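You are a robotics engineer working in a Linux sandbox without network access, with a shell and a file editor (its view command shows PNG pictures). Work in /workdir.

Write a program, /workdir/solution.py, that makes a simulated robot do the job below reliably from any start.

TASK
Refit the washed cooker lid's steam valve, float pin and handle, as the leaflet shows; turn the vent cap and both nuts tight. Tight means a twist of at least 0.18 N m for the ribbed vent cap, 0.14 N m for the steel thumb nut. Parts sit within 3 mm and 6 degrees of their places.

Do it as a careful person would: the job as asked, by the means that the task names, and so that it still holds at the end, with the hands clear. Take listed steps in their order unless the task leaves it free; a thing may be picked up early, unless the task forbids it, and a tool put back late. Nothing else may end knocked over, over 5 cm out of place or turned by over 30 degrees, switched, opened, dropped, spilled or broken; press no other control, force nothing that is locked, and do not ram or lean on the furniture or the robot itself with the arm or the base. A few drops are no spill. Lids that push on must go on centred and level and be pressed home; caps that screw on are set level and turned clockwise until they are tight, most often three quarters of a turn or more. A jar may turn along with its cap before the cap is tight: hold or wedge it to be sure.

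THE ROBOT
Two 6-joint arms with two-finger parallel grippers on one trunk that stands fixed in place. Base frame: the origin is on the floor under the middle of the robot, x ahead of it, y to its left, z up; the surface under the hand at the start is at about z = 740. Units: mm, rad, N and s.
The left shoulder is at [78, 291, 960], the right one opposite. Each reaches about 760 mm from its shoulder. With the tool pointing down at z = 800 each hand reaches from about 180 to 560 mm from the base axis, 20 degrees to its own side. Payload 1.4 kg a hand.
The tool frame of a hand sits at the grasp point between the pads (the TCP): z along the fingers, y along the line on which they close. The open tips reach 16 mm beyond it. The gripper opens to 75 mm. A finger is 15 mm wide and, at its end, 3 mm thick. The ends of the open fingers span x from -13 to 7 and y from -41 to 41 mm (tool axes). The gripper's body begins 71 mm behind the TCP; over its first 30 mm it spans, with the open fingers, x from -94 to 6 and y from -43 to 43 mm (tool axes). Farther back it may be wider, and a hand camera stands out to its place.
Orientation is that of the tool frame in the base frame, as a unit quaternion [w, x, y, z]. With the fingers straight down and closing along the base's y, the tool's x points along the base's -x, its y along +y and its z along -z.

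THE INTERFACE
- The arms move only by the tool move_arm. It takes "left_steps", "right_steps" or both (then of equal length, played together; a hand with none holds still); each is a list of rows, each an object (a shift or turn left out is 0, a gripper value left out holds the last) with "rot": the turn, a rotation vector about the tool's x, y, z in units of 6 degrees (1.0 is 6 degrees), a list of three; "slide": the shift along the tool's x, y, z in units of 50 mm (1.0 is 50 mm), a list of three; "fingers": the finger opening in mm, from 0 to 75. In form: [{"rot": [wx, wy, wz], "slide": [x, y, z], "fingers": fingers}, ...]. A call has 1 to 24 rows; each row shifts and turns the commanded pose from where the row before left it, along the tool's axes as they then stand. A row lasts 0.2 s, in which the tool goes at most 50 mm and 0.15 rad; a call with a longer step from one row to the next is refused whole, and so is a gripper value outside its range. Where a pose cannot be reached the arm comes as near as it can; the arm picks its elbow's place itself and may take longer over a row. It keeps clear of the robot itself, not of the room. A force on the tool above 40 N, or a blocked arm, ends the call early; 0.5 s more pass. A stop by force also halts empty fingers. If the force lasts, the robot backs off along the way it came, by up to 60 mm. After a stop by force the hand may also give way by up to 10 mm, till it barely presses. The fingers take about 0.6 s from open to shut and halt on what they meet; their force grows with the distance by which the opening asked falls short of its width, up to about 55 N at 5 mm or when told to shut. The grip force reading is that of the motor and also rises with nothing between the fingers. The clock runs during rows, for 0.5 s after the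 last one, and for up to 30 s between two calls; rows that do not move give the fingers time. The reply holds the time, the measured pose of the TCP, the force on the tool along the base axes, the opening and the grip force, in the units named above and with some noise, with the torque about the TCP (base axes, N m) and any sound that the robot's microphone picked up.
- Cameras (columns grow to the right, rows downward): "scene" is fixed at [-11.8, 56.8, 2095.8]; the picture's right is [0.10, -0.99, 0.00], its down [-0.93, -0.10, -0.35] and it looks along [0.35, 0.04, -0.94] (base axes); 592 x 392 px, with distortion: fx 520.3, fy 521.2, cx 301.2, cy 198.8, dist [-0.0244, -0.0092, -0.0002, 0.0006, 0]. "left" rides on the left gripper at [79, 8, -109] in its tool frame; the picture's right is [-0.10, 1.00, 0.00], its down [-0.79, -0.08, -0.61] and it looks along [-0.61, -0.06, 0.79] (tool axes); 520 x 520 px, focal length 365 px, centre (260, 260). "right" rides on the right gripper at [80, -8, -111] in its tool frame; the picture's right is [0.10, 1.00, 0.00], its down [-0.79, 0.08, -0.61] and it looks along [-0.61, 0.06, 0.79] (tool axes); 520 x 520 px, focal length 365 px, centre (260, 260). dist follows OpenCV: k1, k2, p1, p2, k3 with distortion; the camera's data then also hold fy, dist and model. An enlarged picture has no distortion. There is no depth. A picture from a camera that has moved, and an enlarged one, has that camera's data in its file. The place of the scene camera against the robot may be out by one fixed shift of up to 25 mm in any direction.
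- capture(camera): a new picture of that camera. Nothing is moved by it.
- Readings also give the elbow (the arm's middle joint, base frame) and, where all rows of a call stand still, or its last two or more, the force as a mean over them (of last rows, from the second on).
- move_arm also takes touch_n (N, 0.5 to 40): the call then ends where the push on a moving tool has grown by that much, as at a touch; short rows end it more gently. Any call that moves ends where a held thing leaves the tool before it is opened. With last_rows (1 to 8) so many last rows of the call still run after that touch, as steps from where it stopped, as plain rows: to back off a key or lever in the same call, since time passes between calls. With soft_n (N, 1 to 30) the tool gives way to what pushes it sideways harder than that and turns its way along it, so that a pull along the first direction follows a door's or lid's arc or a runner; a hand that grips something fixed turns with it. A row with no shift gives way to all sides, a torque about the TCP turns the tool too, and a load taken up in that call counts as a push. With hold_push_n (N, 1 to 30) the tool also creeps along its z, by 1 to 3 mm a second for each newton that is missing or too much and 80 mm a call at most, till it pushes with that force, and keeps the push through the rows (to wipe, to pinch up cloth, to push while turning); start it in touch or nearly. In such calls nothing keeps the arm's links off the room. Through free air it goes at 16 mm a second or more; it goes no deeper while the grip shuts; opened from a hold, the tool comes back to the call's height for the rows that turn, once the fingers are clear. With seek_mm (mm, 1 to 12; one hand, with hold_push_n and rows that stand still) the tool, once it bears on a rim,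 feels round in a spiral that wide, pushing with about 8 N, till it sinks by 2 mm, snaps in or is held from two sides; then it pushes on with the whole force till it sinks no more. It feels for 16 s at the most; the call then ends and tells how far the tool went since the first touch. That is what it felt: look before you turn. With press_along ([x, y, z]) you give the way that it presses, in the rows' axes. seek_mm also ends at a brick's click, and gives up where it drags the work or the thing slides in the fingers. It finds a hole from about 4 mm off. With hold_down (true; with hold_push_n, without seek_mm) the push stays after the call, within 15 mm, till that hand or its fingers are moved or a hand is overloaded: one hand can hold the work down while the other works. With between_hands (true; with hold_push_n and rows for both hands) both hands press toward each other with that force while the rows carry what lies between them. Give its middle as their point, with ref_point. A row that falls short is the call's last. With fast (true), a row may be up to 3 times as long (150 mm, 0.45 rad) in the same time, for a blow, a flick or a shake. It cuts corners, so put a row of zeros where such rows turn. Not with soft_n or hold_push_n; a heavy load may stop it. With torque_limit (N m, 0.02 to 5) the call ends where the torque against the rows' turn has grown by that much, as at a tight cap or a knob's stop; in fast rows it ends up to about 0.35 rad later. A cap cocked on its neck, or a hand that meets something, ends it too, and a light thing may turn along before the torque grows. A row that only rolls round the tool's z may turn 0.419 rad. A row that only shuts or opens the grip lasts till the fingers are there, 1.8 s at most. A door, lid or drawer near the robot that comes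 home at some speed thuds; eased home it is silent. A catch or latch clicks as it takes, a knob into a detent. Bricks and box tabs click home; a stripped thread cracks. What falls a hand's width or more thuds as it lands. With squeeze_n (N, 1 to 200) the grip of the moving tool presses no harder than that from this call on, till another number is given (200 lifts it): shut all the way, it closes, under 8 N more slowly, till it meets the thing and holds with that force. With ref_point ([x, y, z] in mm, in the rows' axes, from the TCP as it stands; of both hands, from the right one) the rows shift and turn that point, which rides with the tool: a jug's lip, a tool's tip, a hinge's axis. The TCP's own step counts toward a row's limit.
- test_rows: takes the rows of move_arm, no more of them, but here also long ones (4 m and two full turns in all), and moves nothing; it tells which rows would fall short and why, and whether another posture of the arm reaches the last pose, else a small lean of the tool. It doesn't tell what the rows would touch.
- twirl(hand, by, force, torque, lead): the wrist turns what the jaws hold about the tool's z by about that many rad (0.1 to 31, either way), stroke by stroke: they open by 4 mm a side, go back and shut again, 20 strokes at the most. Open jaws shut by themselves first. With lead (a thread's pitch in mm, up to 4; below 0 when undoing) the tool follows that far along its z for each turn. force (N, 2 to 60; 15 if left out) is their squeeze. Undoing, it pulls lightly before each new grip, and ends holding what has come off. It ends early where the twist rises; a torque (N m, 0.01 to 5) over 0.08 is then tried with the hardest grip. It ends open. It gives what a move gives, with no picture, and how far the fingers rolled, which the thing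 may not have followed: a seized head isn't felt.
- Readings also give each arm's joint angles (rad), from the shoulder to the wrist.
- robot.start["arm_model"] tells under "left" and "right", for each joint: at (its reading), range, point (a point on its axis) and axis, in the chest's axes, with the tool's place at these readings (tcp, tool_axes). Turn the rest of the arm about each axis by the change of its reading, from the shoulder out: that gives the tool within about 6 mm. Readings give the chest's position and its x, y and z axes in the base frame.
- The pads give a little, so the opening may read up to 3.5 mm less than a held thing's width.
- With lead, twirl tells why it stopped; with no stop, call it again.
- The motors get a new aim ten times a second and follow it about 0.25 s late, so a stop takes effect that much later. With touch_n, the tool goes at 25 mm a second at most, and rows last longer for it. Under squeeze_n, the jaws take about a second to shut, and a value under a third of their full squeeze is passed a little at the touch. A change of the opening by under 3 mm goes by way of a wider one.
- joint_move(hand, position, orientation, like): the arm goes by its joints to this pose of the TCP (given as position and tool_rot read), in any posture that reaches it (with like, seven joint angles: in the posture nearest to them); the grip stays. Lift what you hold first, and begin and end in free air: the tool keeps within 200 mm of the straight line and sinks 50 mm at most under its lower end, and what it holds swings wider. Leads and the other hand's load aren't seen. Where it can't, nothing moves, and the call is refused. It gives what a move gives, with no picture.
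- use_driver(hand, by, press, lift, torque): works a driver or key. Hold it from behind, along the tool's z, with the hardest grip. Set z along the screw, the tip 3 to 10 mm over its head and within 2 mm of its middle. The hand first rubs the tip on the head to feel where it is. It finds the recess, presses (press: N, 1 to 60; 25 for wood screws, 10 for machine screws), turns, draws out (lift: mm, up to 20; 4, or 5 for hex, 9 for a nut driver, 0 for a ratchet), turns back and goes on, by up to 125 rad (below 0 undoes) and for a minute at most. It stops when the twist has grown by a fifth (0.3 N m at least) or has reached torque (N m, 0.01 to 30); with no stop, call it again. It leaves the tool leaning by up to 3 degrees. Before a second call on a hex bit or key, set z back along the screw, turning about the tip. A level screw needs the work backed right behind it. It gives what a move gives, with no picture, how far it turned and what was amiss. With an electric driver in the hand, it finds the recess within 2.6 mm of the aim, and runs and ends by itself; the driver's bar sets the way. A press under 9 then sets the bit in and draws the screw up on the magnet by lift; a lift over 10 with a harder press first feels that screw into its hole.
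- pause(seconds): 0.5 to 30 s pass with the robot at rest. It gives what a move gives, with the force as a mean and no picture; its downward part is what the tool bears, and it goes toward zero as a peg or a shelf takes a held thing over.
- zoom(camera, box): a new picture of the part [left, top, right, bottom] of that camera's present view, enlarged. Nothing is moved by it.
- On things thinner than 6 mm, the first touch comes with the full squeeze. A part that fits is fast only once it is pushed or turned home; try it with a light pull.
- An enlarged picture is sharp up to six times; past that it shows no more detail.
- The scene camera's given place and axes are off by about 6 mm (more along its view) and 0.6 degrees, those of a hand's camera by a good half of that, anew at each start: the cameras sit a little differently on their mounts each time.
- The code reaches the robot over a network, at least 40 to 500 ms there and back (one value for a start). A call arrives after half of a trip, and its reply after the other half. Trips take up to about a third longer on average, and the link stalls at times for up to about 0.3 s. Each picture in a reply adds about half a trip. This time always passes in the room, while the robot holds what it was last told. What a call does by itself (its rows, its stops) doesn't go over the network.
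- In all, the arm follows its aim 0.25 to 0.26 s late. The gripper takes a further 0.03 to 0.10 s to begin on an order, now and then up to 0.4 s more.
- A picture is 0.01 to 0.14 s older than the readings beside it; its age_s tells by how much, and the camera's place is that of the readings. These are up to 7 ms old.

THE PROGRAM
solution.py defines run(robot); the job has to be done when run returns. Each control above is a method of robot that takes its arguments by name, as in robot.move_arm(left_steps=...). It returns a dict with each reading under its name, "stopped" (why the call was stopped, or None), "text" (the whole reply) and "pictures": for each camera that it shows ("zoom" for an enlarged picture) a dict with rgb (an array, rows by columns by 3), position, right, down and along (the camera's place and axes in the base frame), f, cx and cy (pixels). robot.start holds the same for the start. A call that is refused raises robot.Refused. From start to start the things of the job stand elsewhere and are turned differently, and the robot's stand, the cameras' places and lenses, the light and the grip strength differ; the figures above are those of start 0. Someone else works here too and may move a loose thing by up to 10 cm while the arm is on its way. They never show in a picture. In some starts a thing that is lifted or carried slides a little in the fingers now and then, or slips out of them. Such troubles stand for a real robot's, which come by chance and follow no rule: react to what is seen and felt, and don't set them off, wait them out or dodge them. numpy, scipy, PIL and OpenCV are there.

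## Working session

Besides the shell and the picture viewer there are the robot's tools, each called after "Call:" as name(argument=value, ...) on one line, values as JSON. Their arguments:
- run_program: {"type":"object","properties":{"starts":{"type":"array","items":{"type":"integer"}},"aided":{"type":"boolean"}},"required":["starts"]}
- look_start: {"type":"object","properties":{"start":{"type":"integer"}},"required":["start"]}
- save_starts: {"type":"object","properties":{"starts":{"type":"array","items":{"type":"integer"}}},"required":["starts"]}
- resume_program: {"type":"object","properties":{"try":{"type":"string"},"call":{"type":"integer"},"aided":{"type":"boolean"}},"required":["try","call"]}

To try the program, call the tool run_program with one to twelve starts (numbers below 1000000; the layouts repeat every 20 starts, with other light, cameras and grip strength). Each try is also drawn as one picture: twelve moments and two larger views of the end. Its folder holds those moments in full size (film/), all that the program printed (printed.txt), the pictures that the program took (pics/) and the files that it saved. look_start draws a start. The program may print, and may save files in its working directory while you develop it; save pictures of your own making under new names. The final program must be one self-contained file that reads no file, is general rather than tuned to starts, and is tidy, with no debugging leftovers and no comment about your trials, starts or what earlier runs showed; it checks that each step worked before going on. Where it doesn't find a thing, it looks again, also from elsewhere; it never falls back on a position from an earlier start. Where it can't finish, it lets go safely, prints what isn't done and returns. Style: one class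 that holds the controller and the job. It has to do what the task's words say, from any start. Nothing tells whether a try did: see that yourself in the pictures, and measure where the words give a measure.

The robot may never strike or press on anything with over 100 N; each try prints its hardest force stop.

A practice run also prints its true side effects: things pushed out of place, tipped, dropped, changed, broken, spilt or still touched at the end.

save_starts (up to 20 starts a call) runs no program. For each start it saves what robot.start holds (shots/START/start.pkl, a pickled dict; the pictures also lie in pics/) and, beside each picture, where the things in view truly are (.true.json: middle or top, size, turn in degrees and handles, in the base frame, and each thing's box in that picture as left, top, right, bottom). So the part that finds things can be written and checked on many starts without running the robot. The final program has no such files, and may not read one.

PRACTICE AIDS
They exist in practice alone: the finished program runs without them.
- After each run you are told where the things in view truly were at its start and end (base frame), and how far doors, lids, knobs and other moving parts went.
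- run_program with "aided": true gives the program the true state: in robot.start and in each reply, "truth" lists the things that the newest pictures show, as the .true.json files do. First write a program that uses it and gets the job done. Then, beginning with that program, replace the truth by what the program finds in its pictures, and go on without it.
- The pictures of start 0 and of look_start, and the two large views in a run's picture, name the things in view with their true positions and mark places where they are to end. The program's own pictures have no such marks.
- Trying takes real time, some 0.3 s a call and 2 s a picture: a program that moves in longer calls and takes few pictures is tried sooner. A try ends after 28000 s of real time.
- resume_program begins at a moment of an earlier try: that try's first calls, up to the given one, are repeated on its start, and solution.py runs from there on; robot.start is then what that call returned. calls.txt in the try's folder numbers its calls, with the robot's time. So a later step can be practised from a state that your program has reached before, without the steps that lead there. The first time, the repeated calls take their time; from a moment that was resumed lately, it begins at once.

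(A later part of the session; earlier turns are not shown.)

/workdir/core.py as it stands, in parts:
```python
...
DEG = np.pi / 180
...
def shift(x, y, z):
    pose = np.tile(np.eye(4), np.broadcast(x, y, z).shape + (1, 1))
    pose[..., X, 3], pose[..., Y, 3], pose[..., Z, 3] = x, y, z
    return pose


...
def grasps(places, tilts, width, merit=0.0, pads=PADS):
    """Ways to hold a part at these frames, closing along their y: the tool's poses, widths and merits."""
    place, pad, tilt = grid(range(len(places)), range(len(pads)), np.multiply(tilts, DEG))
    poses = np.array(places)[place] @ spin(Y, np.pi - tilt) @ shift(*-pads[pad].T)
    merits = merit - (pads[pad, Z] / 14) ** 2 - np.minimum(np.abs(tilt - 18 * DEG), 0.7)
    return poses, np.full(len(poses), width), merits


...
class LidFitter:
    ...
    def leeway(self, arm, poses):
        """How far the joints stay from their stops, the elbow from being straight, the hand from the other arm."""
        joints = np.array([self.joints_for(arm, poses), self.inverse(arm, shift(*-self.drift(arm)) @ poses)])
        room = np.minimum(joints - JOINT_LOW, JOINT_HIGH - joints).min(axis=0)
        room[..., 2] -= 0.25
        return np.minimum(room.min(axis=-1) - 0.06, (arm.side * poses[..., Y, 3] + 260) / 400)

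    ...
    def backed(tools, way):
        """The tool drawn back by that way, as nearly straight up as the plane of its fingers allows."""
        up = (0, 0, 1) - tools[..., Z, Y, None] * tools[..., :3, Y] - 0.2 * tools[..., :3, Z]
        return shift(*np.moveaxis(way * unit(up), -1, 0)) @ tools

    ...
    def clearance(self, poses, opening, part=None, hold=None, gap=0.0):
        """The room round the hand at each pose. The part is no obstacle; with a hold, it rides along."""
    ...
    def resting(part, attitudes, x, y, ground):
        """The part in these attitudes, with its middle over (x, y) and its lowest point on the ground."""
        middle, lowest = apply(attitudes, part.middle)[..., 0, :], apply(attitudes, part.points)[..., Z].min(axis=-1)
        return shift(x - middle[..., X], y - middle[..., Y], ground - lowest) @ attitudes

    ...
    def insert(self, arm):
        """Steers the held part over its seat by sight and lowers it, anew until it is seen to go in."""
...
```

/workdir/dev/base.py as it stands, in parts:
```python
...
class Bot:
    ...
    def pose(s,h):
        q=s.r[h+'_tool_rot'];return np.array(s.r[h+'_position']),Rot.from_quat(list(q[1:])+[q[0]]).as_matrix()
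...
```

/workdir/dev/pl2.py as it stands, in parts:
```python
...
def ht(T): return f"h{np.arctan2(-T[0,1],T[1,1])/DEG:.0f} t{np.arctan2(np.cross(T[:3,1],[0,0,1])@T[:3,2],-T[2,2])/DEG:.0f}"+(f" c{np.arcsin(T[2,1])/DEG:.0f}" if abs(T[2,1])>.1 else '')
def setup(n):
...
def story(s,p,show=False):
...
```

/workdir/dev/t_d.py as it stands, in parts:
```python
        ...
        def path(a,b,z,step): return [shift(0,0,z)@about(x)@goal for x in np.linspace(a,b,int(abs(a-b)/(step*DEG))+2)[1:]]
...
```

```bash
cd /workdir && cat src/60_hand.py; cat build.sh; cat dev/pl2.py; cat dev/cov.py
```

```text
    # Picking up and putting down.

    def screens(self, but):
        """The figures that may hide something on the lid."""
        return [(part.shape, part.pose) for part in self.parts if part is not but and self.on_seat(part)]

    @staticmethod
    def align(part, pose, near):
        """The likeness of a part's pose that is nearest to another pose of it."""
        if not part.round:
            poses = pose @ part.likenesses
            return poses[norm(offset(near, poses)[:, :3], axis=1).argmin()]
        if part.shape.ball:
            return frame(near[:3, :3], pose[:3, 3])
        axis = np.cross(near[:3, Z], pose[:3, Z])
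        turn = unit(axis) * np.arctan2(norm(axis), near[:3, Z] @ pose[:3, Z])
        return nudge(near, np.r_[turn, pose[:3, 3] - near[:3, 3]])

    def sight(self, arm, part, pose, spread, least=0.55):
        """Where the hand's camera sees a part that should be near this pose."""
        view = self.look(arm, apply(pose, part.middle)[0], part.span + 3 * spread[3])
        screens = self.screens(part) + [(LID, self.lid)]
        fit = self.locate(view, part.shape, [pose], spread, 4, screens, 4 * spread[3])
        if spread[3] > 3:
            fit = self.polish(view, part, fit, screens)
        self.log('  sight', part.name, round(fit.score, 2), offset(pose, self.align(part, fit.pose, pose)) / self.spread(1, 1))
        return self.align(part, self.levelled(fit.pose), pose) if fit.score > least * part.clarity else None

    def pick(self, part):
        """Takes the part up, and returns the move that it is taken for."""
        for _ in range(3):
            move, planned = self.plan(part), part.pose
            arm = move.arm
            self.log('PLAN', part.name, arm.name, round(move.value, 2), 'final' if move.final else 'relay', move.width, move.gap)
            self.call_on(arm)
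            self.travel(arm, self.backed(planned @ move.grasp, 50), move.width + 2 * move.gap)
            part.pose = self.sight(arm, part, planned, self.spread(4, 5))
            if part.pose is None:
                self.lose(part, planned, 'is not where it was')
            if norm(offset(planned, part.pose) / self.spread(7, 7)) < 1:
                break
        self.steer(arm, self.backed(part.pose @ move.grasp, 25), 2, 3, 2)
        part.pose = self.sight(arm, part, part.pose, self.spread(2, 2))
        if part.pose is None:
            self.lose(part, planned, 'is not where it was')
        self.steer(arm, self.backed(part.pose @ move.grasp, 8), 1.5, 2, 2)
        self.steer(arm, part.pose @ move.grasp, 1.2, 1.2)
        hold = inv(self.tool(arm)) @ part.pose
        self.clamp(arm, part, move.width)
        arm.held, arm.pickup, part.pose = part, self.tool(arm), None
        arm.hold = shift(0, -(hold @ move.grasp)[Y, 3], 0) @ hold @ move.likeness
        self.glide(arm, shift(0, 0, 35) @ self.tool(arm))
        self.check_hold(arm)
        return move

    def clamp(self, arm, part, width):
        self.grip(arm, 0, rest=0, squeeze_n=200)
        self.log('  clamp', arm.opening, self.reply[f'{arm.name}_finger_force'])
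        if abs(arm.opening + 1 - width) > 4:
            raise Setback(f'the fingers missed the {part.name}')

    def check_hold(self, arm, view=None):
        """Measures how the part sits in the fingers."""
        part = arm.held
        view = view or self.look(arm, apply(self.tool(arm) @ arm.hold, part.middle)[0], part.span)
        inner = Record(**{**vars(view), 'pose': inv(view.tool) @ view.pose, 'mask': None if part.round else view.mask})
        screens = [(finger_screen(arm.opening), np.eye(4))]
        fit = self.locate(inner, part.shape, [arm.hold], self.spread((1.5, 3, 1.5), (2.5, 1.5, 2.5)), 5, screens)
        if fit.score < 0.7 * part.clarity:
            guesses = [arm.hold] if part.round else self.rolled(arm.hold)
            wider = self.locate(inner, part.shape, guesses, self.spread((3, 15, 3), (6, 1.5, 6)), 30, screens, keep=4)
            fit = wider if wider.score > fit.score + 0.05 else fit
        self.log('  hold', part.name, round(fit.score, 2), offset(arm.hold, self.align(part, fit.pose, arm.hold)) / self.spread(1, 1), fit.pose[:3, 3])
        if fit.score < 0.42 * part.clarity or arm.opening < 4:
            raise Setback(f'the {part.name} is not to be seen in the fingers')
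        arm.hold = self.align(part, fit.pose, arm.hold)

    @staticmethod
    def rolled(hold):
        """The handle as held, then rolled half and all the way till its bar lies flat to the pads."""
        cant = (np.arctan2(hold[Y, Z], hold[Y, Y]) + np.pi / 4) % (np.pi / 2) - np.pi / 4
        return hold @ BAR @ spin(X, np.linspace(0, cant, 3)) @ inv(BAR)

    def handiest(self, arm, poses, costs):
        """That one of these poses to which the hand can best bring what it holds."""
        ratings = self.ratings(arm, arm.held, poses @ inv(arm.hold), np.array(arm.opening), 4.5, -2.5) - costs
        if not np.isfinite(ratings.max()):
            raise Setback(f'the {arm.held.name} sits badly in the fingers')
        return poses[ratings.argmax()]

    def let_go(self, arm):
        """Opens the fingers and draws them back and up; wider and farther if one of them lies under the part."""
        slack, canted = arm.held.slack if arm.held else 10, self.tool(arm)[Z, Y] ** 2
        arm.held = arm.hold = None
        self.grip(arm, arm.opening + slack + 18 * canted, rest=2 + int(4 * canted))
        self.glide(arm, self.backed(self.tool(arm), 22 + 28 * canted))
        self.glide(arm, shift(0, 0, 35) @ self.tool(arm), pace=12)

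    def set_down(self, arm, poses, costs):
        """Lays the held part down in the handiest of these poses."""
        self.travel(arm, shift(0, 0, 30) @ self.handiest(arm, poses, costs) @ inv(arm.hold))
        with suppress(Setback):
            self.check_hold(arm)
        self.lay(arm, self.handiest(arm, poses, costs) @ inv(arm.hold))

    def lay(self, arm, goal):
        """Lowers the tool to the goal and lets go; the part is to be looked for there."""
        if norm(offset(self.tool(arm), goal) / self.spread(12, 45)) > 1:
            self.travel(arm, shift(0, 0, 30) @ goal)
        self.steer(arm, shift(0, 0, 7) @ goal, 4, 1.5, 2)
        self.glide(arm, shift(0, 0, -1.5) @ goal, pace=3)
        self.lost_at = goal[:3, 3]
        self.let_go(arm)

    # Seating.

    def misplacement(self, part, pose, lid=None):
        """The turn and shift of a part from its seat."""
        seat = self.align(part, (self.lid if lid is None else lid) @ part.seat, pose)
        return offset(seat, pose)

    def on_seat(self, part):
        """Whether the part is known to sit in its place, or on its thread if it is not tight yet."""
        if part.pose is None:
            return False
        miss = self.misplacement(part, part.pose)
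        allowed = part.rest + 2.5 if part.twist and not part.tight else 2.2
        return norm(miss[:3]) < 5 * DEG and norm(miss[3:5]) < 2.5 and abs(miss[5]) < allowed

    def sight_seat(self, arm, lid):
        """Measures the held part and the lid from one standpoint; returns the lid's pose as seen from there."""
        part = arm.held
        held, seat = apply(self.tool(arm) @ arm.hold, part.middle)[0], (lid @ part.seat)[:3, 3]
        views = [self.look(arm), self.look(arm, (held + seat) / 2, part.span + norm(held - seat))]
        self.check_hold(arm, views[1])
        return self.fit_lid(views, lid, self.screens(part) + [(part.shape, views[1].tool @ arm.hold)])

    def fit_lid(self, views, lid, screens):
        """The lid's pose in a whole view and a close one; where they show too little of it, the pose given."""
        spread = self.spread(0.4, 2.5)
        first = self.refine([(views[0], LID)], lid, self.lid, spread, screens)
        fit = self.refine([(view, LID) for view in views], first.pose, self.lid, spread, screens, (6, 4, 3, 2, 2))
        self.log('  lid', round(first.score, 2), round(fit.score, 2), offset(self.lid, fit.pose) / self.spread(1, 1))
        return fit.pose if fit.score > 0.3 else lid

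    def insert(self, arm):
        """Steers the held part over its seat by sight and lowers it, anew until it is seen to go in."""
        part, lid = arm.held, self.lid
        attitude = self.handiest(arm, *self.seatings(part))[:3, :3]

        def over(height):
            return shift(0, 0, height) @ lid @ frame(attitude, part.seat[:3, 3]) @ inv(arm.hold)

        self.travel(arm, over(part.top + 22))
        lid = self.sight_seat(arm, lid)
        if self.leeway(arm, over(0)) < -0.03 or self.clearance(over(part.rest)[None], arm.opening, part)[0] < -2.5:
            attitude = self.handiest(arm, *self.seatings(part))[:3, :3]
            self.travel(arm, over(part.top + 22))
        self.steer(arm, over(part.top + 12), 2, 3, 2)
        for _ in range(3):
            for _ in range(3):
                self.steer(arm, over(part.top + 5), 0.7, 2)
                lid = self.sight_seat(arm, lid)
                miss = offset(over(0) @ arm.hold, self.tool(arm) @ arm.hold)
                self.log('  miss', miss / self.spread(1, 1))
                if norm(miss[3:5]) < 1.2 and norm(miss[:3]) < 1.5 * DEG:
                    break
            if part.top > part.mouth:
                self.steer(arm, over(part.mouth + 4), 0.8, 2, 3)
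            self.glide(arm, over(part.mouth - 7), pace=3)
            aside = np.zeros(2)
            for radius in (0, 2.0, 3.2):
                if radius:
                    self.rub(arm, shift(*aside, 0) @ over(part.mouth - 8), radius)
                lid = self.sight_seat(arm, lid)
                seen = self.tool(arm) @ arm.hold
                seated = self.align(part, lid @ part.seat, seen)
                height = (apply(seen, part.points) - apply(seated, part.points))[:, Z].max()
                self.log('PECK', part.name, radius, round(height - part.mouth, 1), self.misplacement(part, seen, lid) / self.spread(1, 1), self.reply[f'{arm.name}_contact_force'])
                miss = self.misplacement(part, seen, lid)[3:5]
                if height < part.mouth - 2.5 and norm(miss) < 4:
                    self.glide(arm, over(part.rest - 2), pace=4)
                    self.let_go(arm)
                    return
                aside -= 0.6 * np.clip(miss, -3, 3)
            self.glide(arm, shift(0, 0, part.top - height + 8) @ self.tool(arm))
        raise Setback(f'the {part.name} will not go in')

    def rub(self, arm, goal, radius):
        """Leads the tool round the goal in a spiral, out to this radius and back."""
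        angles = np.arange(47) * 30 * DEG
        radii = np.interp(angles, (0, 5 * np.pi, 7 * np.pi, angles[-1]), (0.5, radius, radius, 0))
        self.follow(arm, shift(radii * np.cos(angles), radii * np.sin(angles), 0) @ goal)

    def inspect(self, part):
        """Measures a part against the lid, from further standpoints as long as it does not seem seated."""
        arm, seat, earlier = self.worker, self.lid @ part.seat, []
        middle, part.pose = apply(seat, part.middle)[0], None
        for _ in range(3):
            headings, tilts = self.random.uniform((-70, -10), (70, 45), (300, 2)).T * DEG
            poses = self.vantages(arm, middle, 215, headings, tilts)
            costs = np.abs(tilts - 15 * DEG) + 0.5 * norm(offset(self.tool(arm), poses)[:, :3], axis=1)
            for pose in earlier:
                costs += 4 * np.maximum(0.6 - norm(offset(pose, poses)[:, :3], axis=1), 0)
            for shape, at in self.screens(part):
                eyes = apply(inv(at) @ poses @ arm.mount, (0, 0, 0))[:, 0]
                costs += 0.7 * self.hidden(shape, np.repeat(apply(inv(at), middle), len(eyes), axis=0), eyes)
            costs += 100 * ((self.leeway(arm, poses) < 0.05) | (self.clearance(poses, OPEN) < 20))
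            earlier.append(poses[costs.argmin()])
            self.travel(arm, earlier[-1], OPEN)
            views = [self.look(arm), self.look(arm, middle, part.span + 25)]
            lid = self.fit_lid(views, self.lid, self.screens(part) + [(part.shape, seat)])
            seen = lid @ inv(self.lid)
            screens = [(shape, seen @ at) for shape, at in self.screens(part)] + [(LID, lid)]
            guesses = [shift(0, 0, height) @ seen @ seat for height in {0, part.rest, part.mouth}]
            fit = self.locate(views[1], part.shape, guesses, self.spread(4, (1.5, 1.5, 4)), 4, screens, keep=3)
            ray = unit(middle - views[1].pose[:3, 3])
            depth_error = np.clip(self.misplacement(part, fit.pose, lid)[3:5] @ ray[:2] / (ray[:2] @ ray[:2]), -2, 2)
            self.log('INSPECT', part.name, round(fit.score, 2), round(fit.marks), self.misplacement(part, shift(*-depth_error * ray) @ fit.pose, lid) / self.spread(1, 1), round(depth_error, 1))
            if fit.score > 0.55 * part.clarity and self.misplacement(part, fit.pose, lid)[5] > -4:
                part.pose = inv(seen) @ shift(*-depth_error * ray) @ fit.pose
            if self.on_seat(part):
                return
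        if part.pose is None:
            self.lose(part, seat, 'is not to be seen on the lid')
        raise Setback(f'the {part.name} is not in its place')

    # Screwing.

    def plan_stroke(self, part):
        """The hand, its grasp and the turns of the part, clockwise, that make the best stroke."""
        headings, options = turns(Z, 180, -180, -7.5), []
        tools = self.lid @ part.seat @ headings @ part.grasps[:, None]
        for arm in self.arms:
            ratings = self.ratings(arm, part, tools, part.widths[:, None], 6, 0.7)
            able = np.isfinite(ratings) & (self.leeway(arm, tools) > 0.03)
            runs = np.zeros(able.shape, int)
            for k in range(1, len(headings)):
                runs[:, k] = (runs[:, k - 1] + 1) * able[:, k]
            values = np.where(runs > 4, 1.5 * np.log(runs + 0.1) + part.merits[:, None], -np.inf)
            grasp, last = np.unravel_index(values.argmax(), values.shape)
            options.append((values.max(), arm, grasp, headings[last + 1 - runs[grasp, last]:last + 1]))
        value, arm, grasp, stroke = max(options, key=lambda option: option[0])
        if not np.isfinite(value):
            raise Setback(f'no hand can turn the {part.name}')
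        self.log('STROKE', arm.name, len(stroke) * 7.5 - 7.5, 'tilt', round(180 - lean(part.grasps[grasp]) / DEG), inv(part.grasps[grasp])[:3, 3])
        return arm, part.grasps[grasp], part.widths[grasp], stroke

    def screw(self, part):
        """Turns the cap or a nut stroke by stroke; once it resists, short slow turns try how tight it is.

        The wrist is soft, so these turns are made longer while the twist stays small.
        """
        arm, grasp, width, stroke = self.plan_stroke(part)
        half = len(stroke) // 2
        trial, steps = stroke[half] @ turns(Z, 0, -15, -2), 5
        place = shift(*part.pose[:3, 3])

        def twist():
            return self.reply[f'{arm.name}_moment'][Z]

        self.call_on(arm)
        self.travel(arm, self.backed(place @ stroke[half] @ grasp, 50), width + 13)
        self.follow(arm, self.backed(place @ trial[:steps] @ grasp, 50), rest=3)
        idle, firm, turned, heading = twist(), 0, 0, half
        self.steer(arm, self.backed(place @ stroke[half] @ grasp, 25), 2, 3, 2)
        place = self.sight_axis(arm, part, place)
        self.steer(arm, self.backed(place @ stroke[half] @ grasp, 8), 1.5, 2, 2)
        while turned < (1.5 * part.turns + 1) * 360:
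            path = trial[:steps] if firm else stroke[heading:]
            self.steer(arm, place @ path[0] @ grasp, 1.2, 1.2, 3)
            self.clamp(arm, part, width)
            options = {'rest': 3} if firm else {'torque_limit': 1.5 * part.twist}
            stopped = self.follow(arm, shift(0, 0, -1) @ place @ path[1:] @ grasp, **options)
            borne = twist() - idle
            if firm and 0.7 < borne / part.twist < 2:
                steps += 1
            firm = firm + 1 if stopped or borne > 1.25 * part.twist else 0
            reached = norm(offset(self.tool(arm), place @ stroke @ grasp)[:, :3], axis=1).argmin()
            turned += max(7.5 * (reached - heading), 30)
            self.log('TURN', part.name, turned, 'firm', firm, bool(stopped), 'twist', round(twist(), 2), round(idle, 2), place[:3, 3] - (self.lid @ part.seat)[:3, 3], self.reply[f'{arm.name}_contact_force'])
            if firm >= (3 if borne > 2 * part.twist else 5):
                print(f'The {part.name} stands firm against {borne:.2f} N m')
                part.tight = True
                self.let_go(arm)
                return
            heading = half if firm else 0
            self.grip(arm, width + 13, rest=0)
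            way = np.linspace(reached, heading, abs(reached - heading) + 1).round().astype(int)
            lifts = np.minimum(3 * np.arange(1, len(way) + 1), 8)
            self.follow(arm, shift(0, 0, lifts) @ place @ stroke[way] @ grasp, rest=2)
            place = self.sight_axis(arm, part, place)
        raise Setback(f'the {part.name} turns without getting tight')

    def sight_axis(self, arm, part, place):
        """Where the part on its thread is seen to be now."""
        seen = self.sight(arm, part, place, self.spread(1, 1.5), 0.42)
        if seen is None:
            raise Setback(f'the {part.name} is not to be seen on its thread')
        return shift(*seen[:3, 3])

    # The job.

    def prepare(self):
        for arm in self.arms[::-1]:
            if not arm.calibrated:
                self.calibrate(arm)
                arm.calibrated = True
        self.centre_on_robot()
        if self.missing():
            self.search()
        left, right = self.parts[-2:]
        if left.pose[Y, 3] < right.pose[Y, 3] and not (self.on_seat(left) or self.on_seat(right)):
            left.pose, right.pose = right.pose, left.pose

    def advance(self, part):
        """Takes the part a step further: onto its seat, to a better place for that, or tight."""
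        self.current, part.tight = part, False
        if self.on_seat(part):
            self.screw(part)
        else:
            move = self.pick(part)
            if not move.final:
                return self.set_down(move.arm, move.end.poses, move.end.costs)
            self.insert(move.arm)
        self.inspect(part)

    def free_hand(self):
        """Takes the working hand off the work. What it still holds is set down, at worst where it was taken up."""
        arm = self.worker
        part, tool = arm.held, self.tool(arm)
        low = tool[Z, 3] < PLATE_Z + 80
        if part is not None and arm.opening > 4:
            with suppress(Setback):
                self.glide(arm, shift(0, 0, 35 * low) @ tool)
                self.set_down(arm, *self.havens(part, tool @ arm.hold))
            if arm.held is not None:
                self.lay(arm, shift(0, 0, 2.5) @ arm.pickup)
            return
        if part is not None:
            arm.held, arm.hold, self.lost_at = None, None, tool[:3, 3]
        if low:
            self.let_go(arm)

    def recover(self):
        """Frees the hand after a setback, and looks at a part left at its seat, or at the body under a lost ball."""
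        arm, part, (body, ball) = self.worker, self.current, self.parts[1:3]
        at_seat = part is not None and norm((self.tool(arm) - self.lid @ part.seat)[:2, 3]) < 25
        slipped = arm.held is not None and arm.opening <= 4
        self.free_hand()
        if at_seat and (slipped or self.on_seat(part)):
            self.inspect(part)
        elif part is ball and ball.pose is None and self.on_seat(body):
            self.inspect(body)

    def finished(self, part):
        return self.on_seat(part) and (part.tight or not part.twist)

    def unfinished(self):
        return [part for part in self.parts if not self.finished(part)]

    def run(self):
        troubled = False
        for _ in range(70):
            try:
                if troubled:
                    troubled = False
                    self.recover()
                self.prepare()
                if not self.unfinished():
                    break
                self.advance(self.unfinished()[0])
            except (Setback, self.robot.Refused) as trouble:
                print(f'Setback: {trouble}')
                self.log('SETBACK', trouble)
                troubled, self.setbacks = True, self.setbacks + 1
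                if self.setbacks > 24:
                    break
        self.stand_down()
        self.report()

    def stand_down(self):
        """Lets go of anything still held and takes both hands clear."""
        for step in (self.free_hand, *[lambda arm=arm: self.park(arm) for arm in self.arms]):
            try:
                step()
            except (Setback, self.robot.Refused) as trouble:
                print(f'Setback: {trouble}')

    def report(self):
        for part in self.parts:
            if self.finished(part):
                miss = self.misplacement(part, part.pose)
                print(f'Done: the {part.name}, {norm(miss[3:]):.1f} mm and {norm(miss[:3]) / DEG:.1f} degrees off')
            else:
                print(f'Not done: the {part.name}')
#!/bin/bash
# build.sh: solution.py is the clean program (log lines stripped). build.sh TAIL: core with log lines plus a dev tail.
cd /workdir; cat src/[0-9]*.py > logged.py; grep -v '^ *self\.log(' logged.py > clean.py
sed 's/^    """The controller and the job."""$/&\n\n    def log(self, *words):\n        pass/' logged.py > core.py
if [ -n "$1" ]; then cat core.py "$1" > solution.py; else cp clean.py solution.py; fi
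python3 -c "import solution, core, clean" && wc -l clean.py
# pl2.py N.. : planner with the poses found in run 031 where they agree with the truth
import sys,pickle,time,glob;sys.path.insert(0,'/workdir/dev');sys.path.insert(0,'/workdir')
from core import *
import core,truthinit
np.set_printoptions(precision=2,suppress=True,linewidth=200)
def ht(T): return f"h{np.arctan2(-T[0,1],T[1,1])/DEG:.0f} t{np.arctan2(np.cross(T[:3,1],[0,0,1])@T[:3,2],-T[2,2])/DEG:.0f}"+(f" c{np.arcsin(T[2,1])/DEG:.0f}" if abs(T[2,1])>.1 else '')
def setup(n):
    s=LidFitter(Record(start=pickle.load(open(f'/workdir/shots/{n}/start.pkl','rb'))));s.lid=shift(*truthinit.LIDS[n],PLATE_Z);truthinit.init(s,vars(core),n)
    for p in s.parts:
        c=apply(p.pose,p.middle)[0];g=s.ground_under(c[None])[0];p.pose=shift(0,0,max(0,g-apply(p.pose,p.points)[:,2].min()))@p.pose
    for d in glob.glob('/workdir/runs/03[1-9]_start*'):
        if int(d.split('start')[1])%20!=n: continue
        for f in glob.glob(d+'/state_*.pkl'):
            st=pickle.load(open(f,'rb'))
            if st['tag'] not in('found','sealing ring'): continue
            for p in s.parts:
                for q in st['parts']:
                    if q['pose'] is None or q['name'].split()[-1]!=p.kind: continue
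                    e=apply(p.pose,p.middle)[0]-apply(q['pose'],p.middle)[0]
                    if norm(e[:2])<28 and abs(e[2])<3 and abs(lean(q['pose'])-lean(p.pose))<(.6 if p.kind in('ring','cap','body') else .2): p.pose=shift(*e[:2],0)@q['pose']
    import os
    if os.environ.get('PITCH'):
        for a in s.arms: a.errors[3]=float(os.environ['PITCH'])*DEG;a.errors[15:]-=s.drift(a)
    else:
      for f in sorted(glob.glob('/workdir/runs/03[1-9]_start*/state_*.pkl'))[::-1]:
        if int(f.split('start')[1].split('/')[0])%20==n:
            for a,b in zip(s.arms,pickle.load(open(f,'rb'))['arms']): a.errors=b.errors;a.errors[15:]-=s.drift(a)
            break
    return s
def story(s,p,show=False):
    o=[]
    for k in range(5):
        try: m=s.plan(p)
        except Setback as e: o.append(f'FAIL@{p.pose[:3,3].round()} l{lean(p.pose)/DEG:.0f} ax{p.pose[:3,2].round(1)}');break
        G=m.grasp;L=[l for l in p.likenesses if np.abs(p.grasps-inv(l)@G).max(axis=(1,2)).min()<1e-6][0];g=inv(L)@G
        r=s.ratings(m.arm,p,m.end.poses@g,np.array(m.width),4,-1)-m.end.costs;E=m.end.poses[r.argmax()]
        if show or m.value<-1.8 or not m.final or o: o.append(f"{m.arm.name[0]} {m.value:.1f} w{m.width:.0f}+{m.gap} {ht(p.pose@m.grasp)}>{ht(E@g)}"+('' if m.final else f" @{E[0,3]:.0f},{E[1,3]:.0f},{lean(E)/DEG:.0f}"))
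        if m.final: break
        p.pose=m.end.poses[len(p.leans)//2]
    p.pose=s.lid@p.seat
    if p.twist:
        s.log=lambda *a:o.append(f'stroke {a[1][0]} {a[2]} t{a[4]}') if a[2]<100 else 0
        try: s.plan_stroke(p)
        except Setback: o.append('NOSTROKE')
    return o
if __name__=='__main__':
  for n in map(int,sys.argv[1:]):
    s=setup(n);out=[];t0=time.time()
    for p in s.parts:
        o=story(s,p)
        if o: out.append(p.name.split()[-1]+': '+' / '.join(o))
    print(n,f'{time.time()-t0:.0f}s',' | '.join(out),flush=True)
# cov.py LAYOUTS PARTS N: share of random places and attitudes for which the planner finds a route
import sys;sys.path.insert(0,'/workdir/dev')
from pl2 import *
import collections
rng=np.random.default_rng(1)
for n in map(int,sys.argv[1].split(',')):
  for k in map(int,sys.argv[2].split(',')):
    s=setup(n);t0=time.time()
    for p in s.parts[:k]: p.pose=s.lid@p.seat
    p=s.parts[k];home=apply(p.pose,p.middle)[0]
    cache={};st=s.station
    def station(part,poses,costs,gap=4):
        key=(poses.round(3).tobytes(),gap,np.asarray(costs).tobytes())
        if key not in cache: cache[key]=st(part,poses,costs,gap)
        return cache[key]
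    s.station=station
    res=collections.defaultdict(list);bad=[]
    kinds={'up':np.eye(4),'side':spin(Y,np.pi/2),'inv':spin(Y,np.pi)} if p.round else {'up':np.eye(4),'side':spin(X,94*DEG)}
    if k in(0,2): kinds={'up':np.eye(4)}
    for name,A in kinds.items():
      while len(res[name])<int(sys.argv[3]):
        xy=home[:2]+rng.uniform(-110,110,2);a=spin(Z,rng.uniform(0,6.28))@A;a=a if name=="up" else nudge(a,np.r_[rng.normal(size=3)*1.3*DEG,0,0,0])
        g=s.ground_under(np.r_[xy,0][None])[0];P=s.resting(p,a,*xy,g);pts=apply(P,p.points)
        if (s.ground_under(pts)!=g).any() or g>760 or s.distances(pts,s.things(p)).min()<3: continue
        p.pose=P
        try: m=s.plan(p);v=m.value
        except Setback: v=-np.inf;bad.append(f'{name}@{xy[0]:.0f},{xy[1]:.0f}')
        res[name].append(v)
    print(n,p.name,home[:2].round(),'lid',s.lid[:2,3],{k:(int(np.isinf(v).sum()),round(float(np.median(v)),1)) for k,v in res.items()},' '.join(bad[:8]),f'{time.time()-t0:.0f}s',flush=True)
```

```bash
cd /workdir && cat src/20_arm.py; cat src/45_search.py
```

```text
class Setback(Exception):
    """A step did not go as planned."""


class LidFitter:
    """The controller and the job."""

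    def __init__(self, robot):
        self.robot = robot
        self.reply = robot.start
        self.random = np.random.default_rng(0)
        self.lid = self.lost_at = self.current = None
        self.parts, self.setbacks = part_list(), 0
        self.arms = [Record(name=name, side=side, base=shift(60, 300 * side, robot.start['chest position'][Z]),
                            errors=np.zeros(18), eye_error=np.eye(4), sightings=[], calibrated=False,
                            joints=np.zeros(6), sag=np.zeros(6), missed=[], held=None, hold=None, pickup=None)
                     for name, side in SIDE.items()]
        self.worker = self.arms[0]
        self.take(robot.start)
        for arm in self.arms:
            picture = robot.start['pictures'][arm.name]
            arm.aim, arm.mount = arm.read, inv(arm.read) @ self.camera_pose(picture)
            arm.lens = Record(f=picture['f'], centre=np.array([picture['cx'], picture['cy']]), size=len(picture['rgb']))

    # Kinematics. The readings are off by the arm's errors; poses are true ones unless named otherwise.

    @staticmethod
    def forward(arm, joints):
        """The tool's pose at these joint angles, for an arm without errors."""
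        swing, shoulder, elbow, pitch, yaw, roll = np.moveaxis(joints, -1, 0)
        return (arm.base @ spin(Z, -arm.side * swing) @ shift(20, 0, 0) @ spin(Y, shoulder) @ shift(0, 0, UPPER_ARM)
                @ spin(Y, elbow - np.pi / 2) @ shift(*FOREARM) @ spin(Y, pitch) @ shift(WRIST_LINK, 0, 0)
                @ spin(Z, arm.side * (yaw - np.pi / 2)) @ spin(X, -arm.side * roll) @ spin(Y, np.pi / 2)
                @ shift(*WRIST_TO_TCP))

    @staticmethod
    def inverse(arm, pose, least_bend=0.0):
        """The joint angles for this pose of the tool, or as near to it as the elbow's least bend allows."""
        wrist = inv(arm.base) @ pose @ inv(shift(*WRIST_TO_TCP)) @ spin(Y, -np.pi / 2)
        swing = np.arctan2(wrist[..., Y, 3], wrist[..., X, 3])
        wrist = spin(Z, -swing) @ wrist
        slope = np.arctan2(-wrist[..., Z, X], wrist[..., X, X])
        yaw = np.arcsin(np.clip(wrist[..., Y, X], -1, 1))
        roll = np.arctan2(-wrist[..., Y, Z], wrist[..., Y, Y])
        out = wrist[..., X, 3] - 20 - WRIST_LINK * np.cos(slope)
        up = wrist[..., Z, 3] + WRIST_LINK * np.sin(slope)
        fore = norm(FOREARM)
        stretch = (out ** 2 + up ** 2 - UPPER_ARM ** 2 - fore ** 2) / (2 * UPPER_ARM * fore)
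        bend = np.arccos(np.clip(stretch, -1, np.cos(least_bend)))
        shoulder = np.arctan2(out, up) - np.arctan2(fore * np.sin(bend), UPPER_ARM + fore * np.cos(bend))
        elbow = bend + STRAIGHT
        return np.stack([-arm.side * swing, shoulder, elbow, slope - shoulder - elbow + np.pi / 2,
                         np.pi / 2 + arm.side * yaw, -arm.side * roll], axis=-1)

    def true_pose(self, arm, joints, errors=None):
        """Where the tool truly is when the joints read like this."""
        errors = arm.errors if errors is None else errors
        return (nudge(arm.base, errors[12:]) @ inv(arm.base) @ self.forward(arm, joints + errors[:6])
                @ nudge(np.eye(4), errors[6:12]))

    def joints_for(self, arm, pose, least_bend=0.0):
        """What the joints read when the tool truly is at this pose."""
        ideal = arm.base @ inv(nudge(arm.base, arm.errors[12:])) @ pose @ inv(nudge(np.eye(4), arm.errors[6:12]))
        return self.inverse(arm, ideal, least_bend) - arm.errors[:6]

    def tool(self, arm):
        return self.true_pose(arm, arm.joints)

    def drift(self, arm):
        """How far the places that this arm measures lie from the robot's own."""
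        return (self.true_pose(arm, AHEAD) - self.forward(arm, AHEAD))[:3, 3]

    def within_reach(self, arm, poses):
        """The joint readings for these poses, drawn in till the elbow keeps its least bend, as read and in truth."""
        drift = self.drift(arm)
        nearest = self.forward(arm, self.inverse(arm, shift(*-drift) @ poses, LEAST_BEND))
        return self.joints_for(arm, shift(*drift) @ nearest, LEAST_BEND)

    def leeway(self, arm, poses):
        """How far the joints stay from their stops, the elbow from being straight, the hand from the other arm."""
        joints = np.array([self.joints_for(arm, poses), self.inverse(arm, shift(*-self.drift(arm)) @ poses)])
        room = np.minimum(joints - JOINT_LOW, JOINT_HIGH - joints).min(axis=0)
        room[..., 2] -= 0.25
        return np.minimum(room.min(axis=-1) - 0.06, (arm.side * poses[..., Y, 3] + 260) / 400)

    @staticmethod
    def pointing(heading, tilt):
        """The tool with its fingers level, pointing down and by tilt toward the heading."""
        return spin(Z, heading) @ spin(Y, np.pi - tilt)

    @staticmethod
    def backed(tools, way):
        """The tool drawn back by that way, as nearly straight up as the plane of its fingers allows."""
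        up = (0, 0, 1) - tools[..., Z, Y, None] * tools[..., :3, Y] - 0.2 * tools[..., :3, Z]
        return shift(*np.moveaxis(way * unit(up), -1, 0)) @ tools

    @staticmethod
    def bearing(arm, point):
        return np.arctan2(point[..., Y] - arm.base[Y, 3], point[..., X] - arm.base[X, 3])

    # Motion.

    def take(self, reply):
        self.reply = reply
        for arm in self.arms:
            w, x, y, z = reply[f'{arm.name}_tool_rot']
            arm.read = frame(Rotation.from_quat([x, y, z, w]).as_matrix(), reply[f'{arm.name}_position'])
            motors = self.inverse(arm, arm.read)
            arm.joints = np.clip(arm.joints, motors - GEAR_PLAY, motors + GEAR_PLAY)
            arm.opening = reply[f'{arm.name}_opening']

    def send(self, arm, aims, fingers=None, rest=2, **options):
        """Leads the commanded pose through these aims, a row each. Returns why it stopped, if it did."""
        aims = list(aims) or [arm.aim]
        aims += aims[-1:] * rest
        for first in range(0, len(aims), 24):
            path = np.array([arm.aim, *aims[first:first + 24]])
            rows = [{'rot': (step[:3] / (6 * DEG)).tolist(), 'slide': (step[3:] / 50).tolist()}
                    for step in offset(np.eye(4), inv(path[:-1]) @ path[1:])]
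            if fingers is not None and first == 0:
                rows[0]['fingers'] = float(np.clip(fingers, 0, OPEN))
            self.take(self.robot.move_arm(**{f'{arm.name}_steps': rows}, **options))
            arm.aim = arm.read if self.reply['stopped'] else path[-1]
            if self.reply['stopped']:
                return self.reply['stopped']
        return None

    def reaim(self, arm):
        """Gives the commanded pose outright, since rows are steps whose small errors add up."""
        orientation = np.roll(Rotation.from_matrix(arm.aim[:3, :3]).as_quat(), 1).tolist()
        with suppress(self.robot.Refused):
            self.take(self.robot.joint_move(hand=arm.name, position=arm.aim[:3, 3].tolist(), orientation=orientation,
                                            like=list(self.reply[f'{arm.name}_joint angles'])))

    def grip(self, arm, opening, **options):
        return self.send(arm, [], opening, **options)

    @staticmethod
    def lengths(steps):
        """How long these steps are; a row takes one of up to 50."""
        return np.maximum(norm(steps[:, 3:], axis=1), 335 * norm(steps[:, :3], axis=1))

    def paced(self, poses, pace):
        """Picks the ends of rows from a finely drawn path, slower at both its ends."""
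        way = np.r_[0, np.cumsum(self.lengths(offset(poses[:-1], poses[1:])))]
        rows = int(np.ceil(way[-1] / pace)) + 2
        strides = np.minimum(np.minimum(np.arange(rows), np.arange(rows)[::-1]) + 1, 2)
        return poses[np.minimum(np.searchsorted(way, np.cumsum(strides) / strides.sum() * way[-1]), len(way) - 1)]

    def travel(self, arm, goal, fingers=None):
        """Takes the hand through free air to a pose, in an arch no higher than the things below call for."""
        start, end = self.inverse(arm, arm.aim), self.within_reach(arm, goal)
        share = np.linspace(0, 1, 601)[:, None]
        across = np.clip(1.3 * share - 0.15, 0, 1)
        arch = np.minimum(1, 4 * np.minimum(share, 1 - share)) * [0, -1, 0, 1, 0, 0]
        opening = max(arm.opening, fingers or 0)
        for height in (0, 0.04, 0.08, 0.12, 0.17, 0.23, 0.3, 0.4):
            path = np.clip(start + across * (end - start) + height * arch, JOINT_LOW, JOINT_HIGH)
            room = self.clearance(self.true_pose(arm, path[::10]), opening, arm.held, arm.hold)
            if room.min() > min(12, room[0] - 1, room[-1] - 1):
                break
        stopped = self.send(arm, self.paced(self.forward(arm, path), 28 if arm.held else 42), fingers, rest=3)
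        if stopped:
            raise Setback(f'the {arm.name} arm was stopped on its way: {stopped}')
        self.settle(arm)

    def settle(self, arm):
        self.reaim(arm)
        for _ in range(5):
            before = arm.read
            self.take(self.robot.pause(seconds=0.5))
            if norm(offset(before, arm.read)[3:]) < 0.6:
                return

    def follow(self, arm, poses, fingers=None, rest=1, **options):
        """Leads the tool through these poses, each joint by as much more as friction holds it back.

        A nearly straight elbow moves slowly, since its friction then reads as a large force.
        """
        joints = self.within_reach(arm, np.array(poses))
        steps = np.diff(joints, axis=0, prepend=arm.joints[None])
        lead = FRICTION_LAG * np.clip(steps / 0.002, -1, 1)
        aims = np.vstack([self.inverse(arm, arm.aim), joints + arm.sag + lead])
        ends = self.forward(arm, aims)
        bends = np.maximum(np.minimum(aims[:-1, 2], aims[1:, 2]) - STRAIGHT, LEAST_BEND)
        for_tool, for_elbow = self.lengths(offset(ends[:-1], ends[1:])) / 45, np.diff(aims[:, 2]) / (0.15 * bends)
        counts = np.maximum(for_tool, np.abs(for_elbow)).astype(int) + 2
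        rows = np.vstack([np.linspace(one, other, count)[1:] for one, other, count in zip(aims, aims[1:], counts)])
        stopped = self.send(arm, self.forward(arm, rows), fingers, rest, **options)
        if stopped and 'torque grew' not in stopped:
            raise Setback(f'the {arm.name} hand was stopped: {stopped}')
        return stopped

    def glide(self, arm, goal, pace=7.0, **options):
        """Takes the tool straight to the goal."""
        start = self.tool(arm)
        step = offset(start, goal)
        rows = int(max(norm(step[3:]), 200 * norm(step[:3])) / pace) + 1
        return self.follow(arm, [nudge(start, step * (k + 1) / rows) for k in range(rows)], **options)

    def steer(self, arm, goal, across, up, tries=4):
        """Brings the tool through free air to within these distances of the goal, learning how the joints sag."""
        self.reaim(arm)
        for attempt in range(1, tries + 3):
            self.glide(arm, goal)
            miss = offset(self.tool(arm), goal)
            lack = self.joints_for(arm, goal) - arm.joints
            self.log('   steer', miss / self.spread(1, 1), 'sag', arm.sag * 1e3)
            if norm(miss[3:]) < 6:
                arm.sag = np.clip(arm.sag + 0.4 * np.clip(lack, -0.008, 0.008), -0.025, 0.025)
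            else:
                arm.sag = arm.sag / 2
            if norm(miss[3:5]) < across and abs(miss[5]) < up or attempt >= tries and norm(miss[3:]) < 2 + 1.5 * up:
                return
        if norm(miss[3:]) > 3 + 2 * up:
            arm.sag = np.zeros(6)
            arm.missed.append(self.joints_for(arm, goal))
            raise Setback(f'the {arm.name} hand falls short of its goal')

    def call_on(self, arm):
        """Clears the way for this arm by parking the other."""
        for other in self.arms:
            if other is not arm:
                self.park(other)
        self.worker = arm

    def park(self, arm):
        if np.abs(arm.joints - PARKED).max() > 0.1:
            self.travel(arm, self.true_pose(arm, PARKED))

    # Finding the parts.

    def search(self):
        """Looks over the table view by view, first round where a part was lost, until none is missing."""
        near, right = self.lid[:2, 3] + TABLE_CORNER + 20
        x, y = grid(np.arange(max(near, 200), self.lid[X, 3] + 196, 20), np.arange(right, self.lid[Y, 3] + 641, 20))
        cells = np.column_stack([x, y, np.zeros(len(x))])
        cells[:, Z] = self.ground_under(cells)
        weights, examined = np.where(x < 260, 0.15, 1), np.zeros((0, 3))
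        if self.lost_at is not None:
            weights = 0.01 * weights + 1 / (1 + (norm(cells[:, :2] - self.lost_at[:2], axis=1) / 70) ** 4)
        for count in range(30):
            arm, pose = self.next_view(cells, weights)
            self.call_on(arm)
            self.travel(arm, pose, OPEN)
            view = self.look(arm)
            fading = np.where(self.covered(view.pose, cells), 0.1, 1)
            for spot in self.blobs(self.masked(view), 0.33 if count < 12 else 0.2):
                away = norm(cells - spot, axis=1)
                on_lid = self.lost_at is None and count < 12 and self.distances(spot[None], self.grounds()[2:])[0] < 9
                worn = (norm(examined - spot, axis=1) < 12).sum() > 1 + count // 10
                if on_lid or worn or away.min() > 20 or not self.shown(self.masked(view), spot):
                    continue
                whole = self.shown(view, spot + arc(0, 0, 0, 20)) > 0.9
                examined = np.vstack([examined, spot]) if whole else examined
                if not (whole and self.identify(arm, view, spot)):
                    fading[away < 60] = np.maximum(fading[away < 60], 0.5)
                if not self.missing():
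                    return
            weights *= fading
        names = ', '.join(part.name for part in self.missing())
        for part in self.parts:
            part.pose = part.pose if self.on_seat(part) else None
        self.setbacks += 8
        raise Setback(f'not to be found: {names}')

    def masked(self, view):
        """The view without the small things that are known."""
        hulls = [apply(pose, hull_points([solid])) for pose, solid in self.things() if solid.half.max() < 50]
        hulls = [hull for hull in hulls if apply(inv(view.pose), hull)[:, Z].min() > 20]
        return Record(**{**vars(view), 'mask': view.mask | self.silhouette(view, hulls, 1)})

    @staticmethod
    def covered(cameras, cells):
        """Which cells a camera sees well, clear of the fingers."""
        seen = apply(inv(cameras), cells)
        across, down = np.abs(seen[..., X]) / np.maximum(seen[..., Z], 1), seen[..., Y] / np.maximum(seen[..., Z], 1)
        steep = cameras[..., None, Z, 3] - cells[:, Z] > 0.62 * norm(seen, axis=-1)
        framed = (across < 0.55) & (down > -0.57) & (down < np.where(across < 0.13, 0.03, -0.2))
        return framed & steep & (seen[..., Z] < 400)

    def next_view(self, cells, weights):
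        """The hand and its pose from which the most weight of cells is seen."""
        options = []
        for arm in self.arms:
            targets = cells[self.random.choice(len(cells), 700, p=weights / weights.sum())]
            distances, headings, tilts = self.random.uniform((250, -70, -35), (370, 70, 40), (700, 3)).T
            poses = self.vantages(arm, targets, distances, headings * DEG, tilts * DEG)
            able = (self.leeway(arm, poses) > 0.08) & (self.clearance(poses, OPEN) > 30)
            gains = able * (self.covered(poses @ arm.eye_error @ arm.mount, cells) @ weights)
            options.append((gains.max() * (1 if arm is self.worker else 0.3), arm, poses[gains.argmax()]))
        return max(options, key=lambda option: option[0])[1:]

    def blobs(self, view, least):
        """The places in view where edges run all ways, as they do on small things; the clearest first."""
        free = ~cv2.dilate(view.mask.astype(np.uint8), np.ones((9, 9), np.uint8)).astype(bool)
        energy = 0
        for scale, blur in ((1, 5), (2, 6)):
            directions = self.gradients(view, scale).directions * free[::scale, ::scale, None]
            jumble = (cv2.GaussianBlur(norm(directions, axis=2), (0, 0), blur)
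                      - norm(cv2.GaussianBlur(directions, (0, 0), blur), axis=2))
            energy = energy + cv2.resize(jumble, free.shape) / 2
        peaks = np.argwhere((energy == cv2.dilate(energy, np.ones((25, 25), np.uint8))) & (energy > least))
        peaks = peaks[((peaks > 12) & (peaks < len(free) - 12)).all(axis=1)]
        for row, column in sorted(peaks, key=lambda peak: -energy[tuple(peak)]):
            ray = view.pose[:3, :3] @ unit(np.r_[(column, row) - view.centre, view.f])
            way = view.pose[:3, 3] + np.arange(100, 500, 2)[:, None] * ray
            near = self.distances(way, self.grounds()) < 7
            if near.any() and ray[Z] < -0.55:
                yield way[near.argmax()]

    def identify(self, arm, wide, spot):
        """Looks closely at a spot and tells if a part lies there. A missing one gets that pose.

        What was taken for another part within it is missing again.
        """
        finds = self.matches(wide, self.look(arm, spot, 130), spot)
        if not finds:
            return False
        _, part, pose = max(finds, key=lambda find: find[0])
        if part.pose is None:
            solids = [(pose, solid) for solid in part.solids]
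            for other in self.parts:
                if other.pose is not None and self.distances(apply(other.pose, other.middle), solids)[0] < 2:
                    other.pose = None
            part.pose = pose
            self.log('FOUND', part.name, apply(pose, part.middle)[0], np.round(lean(pose) / DEG))
        return True

    def matches(self, wide, close, spot):
        """The kinds of loose part that fit what is seen at the spot, each with its evidence and pose."""
        kinds = {part.kind: part for part in [part for part in self.parts if not self.on_seat(part)] + self.missing()}
        red, shade = self.tint(wide, close, [spot + arc(0, 0, 0, 14)])
        likely, finds = {'red': red > 0.03, 'black': shade < 1.6, 'steel': red < 0.4}, []
        for part in (part for part in kinds.values() if likely[part.colour]):
            bare, spread = close if part.round else wide, self.spread(10, 12)
            view = self.masked(bare)
            guesses = self.guesses(part, view, spot, 0)
            fit = self.locate(view, part.shape, guesses, spread, reach=part.radius + 5, keep=3)
            if fit.score > 0.28 * part.clarity:
                guesses = self.guesses(part, view, apply(fit.pose, part.middle)[0], part.radius + 10)
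                fit = self.locate(view, part.shape, guesses, spread, reach=0.3 * part.radius + 2, keep=5)
            red, shade = self.tint(wide, view, [apply(fit.pose, hull_points([solid])) for solid in part.solids])
            if part.colour != ('red' if red > 0.2 else 'black' if shade < 1.05 else 'steel'):
                continue
            fit = fit if part.shape.ball else self.polish(view, part, fit)
            pose, points = self.grounded(part, view, fit.pose), apply(fit.pose, part.points)
            shown = self.shown(bare, points) > 0.7 and self.shown(view, points) > 0.5
            self.log('  kind', part.name, round(fit.score, 2), round(fit.marks), pose is not None, np.round((red, shade, shown), 2), np.round(lean(fit.pose) / DEG), apply(fit.pose, part.middle)[0]) if fit.score > 0.4 else 0
            if fit.score > 0.68 * part.clarity and shown and pose is not None:
                if self.distances(apply(pose, part.middle), self.things())[0] > 4:
                    finds.append((fit.evidence / view.f, part, pose))
        return finds

    def guesses(self, part, view, spot, around):
        """The part in all its attitudes, with its middle in line with the spot, on each level found around there."""
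        levels = np.unique(self.ground_under(spot + arc(0, 0, 0, around, pieces=8)))
        poses = np.vstack([self.resting(part, part.attitudes, *spot[:2], level) for level in levels])
        ray = (spot - view.pose[:3, 3]) / (spot[Z] - view.pose[Z, 3])
        return shift(*np.outer((1, 1, 0) * ray, apply(poses, part.middle)[:, 0, Z] - spot[Z])) @ poses

    def shown(self, view, points):
        """The share of these points that the picture shows."""
        columns, rows = np.clip(self.pixels(view, points) + 1, 0, len(view.rgb) + 1).astype(int).T
        return 1 - np.pad(view.mask, 1, constant_values=True)[rows, columns].mean()

    def tint(self, wide, view, hulls):
        """Within these hulls of points: the share of red, and how light the darker pixels are next to the fingers."""
        red, green, _ = view.rgb[self.silhouette(view, hulls, 1) & ~view.mask].T + 10.0
        black = np.median(wide.rgb[wide.mask, 1]) + 10
        return ((red > 1.6 * green).mean(), np.percentile(green, 20) / black) if len(red) else (0.0, 0.0)

    def grounded(self, part, view, pose):
        """Slides a fitted pose along the line of sight onto the ground; None if that lies far off."""
        pose = self.levelled(pose)
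        points, ray = apply(pose, part.points), unit(apply(pose, part.middle)[0] - view.pose[:3, 3])
        slides = [(level - points[:, Z].min()) / ray[Z] for level in np.unique(self.ground_under(points))]
        slide = min(slides, key=abs)
        return shift(*slide * ray) @ pose if abs(slide) < 14 else None

    @staticmethod
    def levelled(pose):
        """The pose without its slant, if that is slight."""
        return nudge(pose, np.r_[np.cross(pose[:3, Z], (0, 0, 1)), 0, 0, 0]) if lean(pose) < 3.5 * DEG else pose

    def lose(self, part, place, why):
        part.pose, self.lost_at = None, place[:3, 3]
        raise Setback(f'the {part.name} {why}')
```

```bash
cd /workdir && cat > dev/far.py <<'EOF'
import sys;sys.path.insert(0,'/workdir/dev')
from pl2 import *
s=setup(16)
print(s.lid[:3,3])
for p in s.parts[:7]: p.pose=s.lid@p.seat
p=s.parts[7]
p.pose=s.resting(p,np.eye(4),s.lid[0,3]+136,s.lid[1,3]+24,752)
tools=(p.pose@p.likenesses)@p.grasps[:,None]
for arm in s.arms:
    print(arm.name,arm.errors[:6]/DEG)
    T=tools.reshape(-1,4,4); W=np.repeat(p.widths,len(p.likenesses))
    lw=np.minimum(s.leeway(arm,T),s.leeway(arm,shift(0,0,35)@T)+.05)
    down=T[:,2,2]<-0.25
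    ok=(lw>0)&down&(W>20)
    print(' reachable',ok.sum())
    if ok.any():
        c=np.minimum(s.clearance(T[ok],W[ok][0]+8,p,gap=4),s.clearance(s.backed(T[ok],25),W[ok][0]+8,p))
        for i in np.argsort(-c)[:8]: print('  ',ht(T[ok][i]),round(float(c[i]),1),round(lw[ok][i],3),T[ok][i][:3,3])
    ok=down&(W>20)
    c=np.minimum(s.clearance(T[ok],W[ok][0]+8,p,gap=4),s.clearance(s.backed(T[ok],25),W[ok][0]+8,p))
    l=np.where(c>-1,lw[ok],-9)
    for i in np.argsort(-l)[:8]: print('  clear',ht(T[ok][i]),round(float(c[i]),1),round(lw[ok][i],3),T[ok][i][:3,3])
print(story(s,p,True))
EOF
python3 dev/far.py; nproc
```

```text
[565.  -83.  777.5]
left [ 0.2  -0.02  0.32  0.55  1.09 -5.91]
 reachable 15
   h-45 t70 -28.8 0.068 [692.66 -50.66 771.05]
   h-45 t70 -30.3 0.046 [693.42 -51.42 769.59]
   h-30 t70 -32.7 0.152 [692.34 -54.   767.2 ]
   h-45 t70 -32.7 0.027 [693.93 -51.93 767.2 ]
   h-15 t70 -32.7 0.053 [691.35 -56.41 767.2 ]
   h-30 t70 -34.0 0.18 [690.53 -52.96 765.84]
   h-45 t70 -34.0 0.061 [692.45 -50.45 765.84]
   h-15 t70 -34.0 0.084 [689.32 -55.87 765.84]
  clear h15 t5 6.5 -0.375 [702.83 -58.51 775.21]
  clear h-75 t-15 5.2 -0.375 [702.59 -64.92 773.8 ]
  clear h-90 t-15 5.2 -0.375 [701.   -65.13 773.8 ]
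  clear h-105 t-15 5.2 -0.375 [699.41 -64.92 773.8 ]
  clear h-120 t-15 3.8 -0.375 [697.93 -64.31 773.8 ]
  clear h-135 t-15 2.3 -0.375 [696.66 -63.34 773.8 ]
  clear h105 t-20 4.7 -0.375 [699.16 -52.15 773.22]
  clear h-120 t-5 6.2 -0.375 [698.96 -62.53 774.69]
right [-0.18  0.15  0.19  2.4  -1.63  2.23]
 reachable 148
   h15 t50 -8.7 0.106 [693.12 -61.11 780.56]
   h15 t50 -8.8 0.107 [693.12 -61.11 778.56]
   h15 t50 -10.8 0.107 [693.12 -61.11 776.56]
   h30 t50 -10.9 0.083 [693.94 -63.08 780.56]
   h15 t50 -12.8 0.108 [693.12 -61.11 774.56]
   h30 t50 -12.9 0.084 [693.94 -63.08 778.56]
   h15 t50 -14.6 0.099 [693.61 -60.98 772.83]
   h30 t50 -14.9 0.084 [693.94 -63.08 776.56]
  clear h-105 t-15 5.2 -0.373 [699.41 -64.92 773.8 ]
  clear h90 t-20 4.7 -0.373 [701.   -51.91 773.22]
  clear h75 t-20 4.7 -0.373 [702.84 -52.15 773.22]
  clear h60 t-20 4.7 -0.373 [704.55 -52.86 773.22]
  clear h-60 t-20 4.7 -0.373 [704.55 -65.14 773.22]
  clear h120 t-10 5.7 -0.373 [698.44 -54.56 774.29]
  clear h105 t-10 5.7 -0.373 [699.67 -54.05 774.29]
  clear h90 t-10 5.7 -0.373 [701.   -53.87 774.29]
2Traceback (most recent call last):
  File "/workdir/dev/pl2.py", line 33, in story
    try: m=s.plan(p)
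           ~~~~~~^^^
  File "/workdir/core.py", line 1208, in plan
    self.lose(part, part.pose, 'lies where no hand can take it')
    ~~~~~~~~~^^^^^^^^^^^^^^^^^^^^^^^^^^^^^^^^^^^^^^^^^^^^^^^^^^^
  File "/workdir/core.py", line 1095, in lose
    raise Setback(f'the {part.name} {why}')
core.Setback: the right nut lies where no hand can take it

During handling of the above exception, another exception occurred:

Traceback (most recent call last):
  File "/workdir/dev/far.py", line 23, in <module>
    print(story(s,p,True))
          ~~~~~^^^^^^^^^^
  File "/workdir/dev/pl2.py", line 34, in story
    except Setback as e: o.append(f'FAIL@{p.pose[:3,3].round()} l{lean(p.pose)/DEG:.0f} ax{p.pose[:3,2].round(1)}');break
                                          ~~~~~~^^^^^^
TypeError: 'NoneType' object is not subscriptable
```

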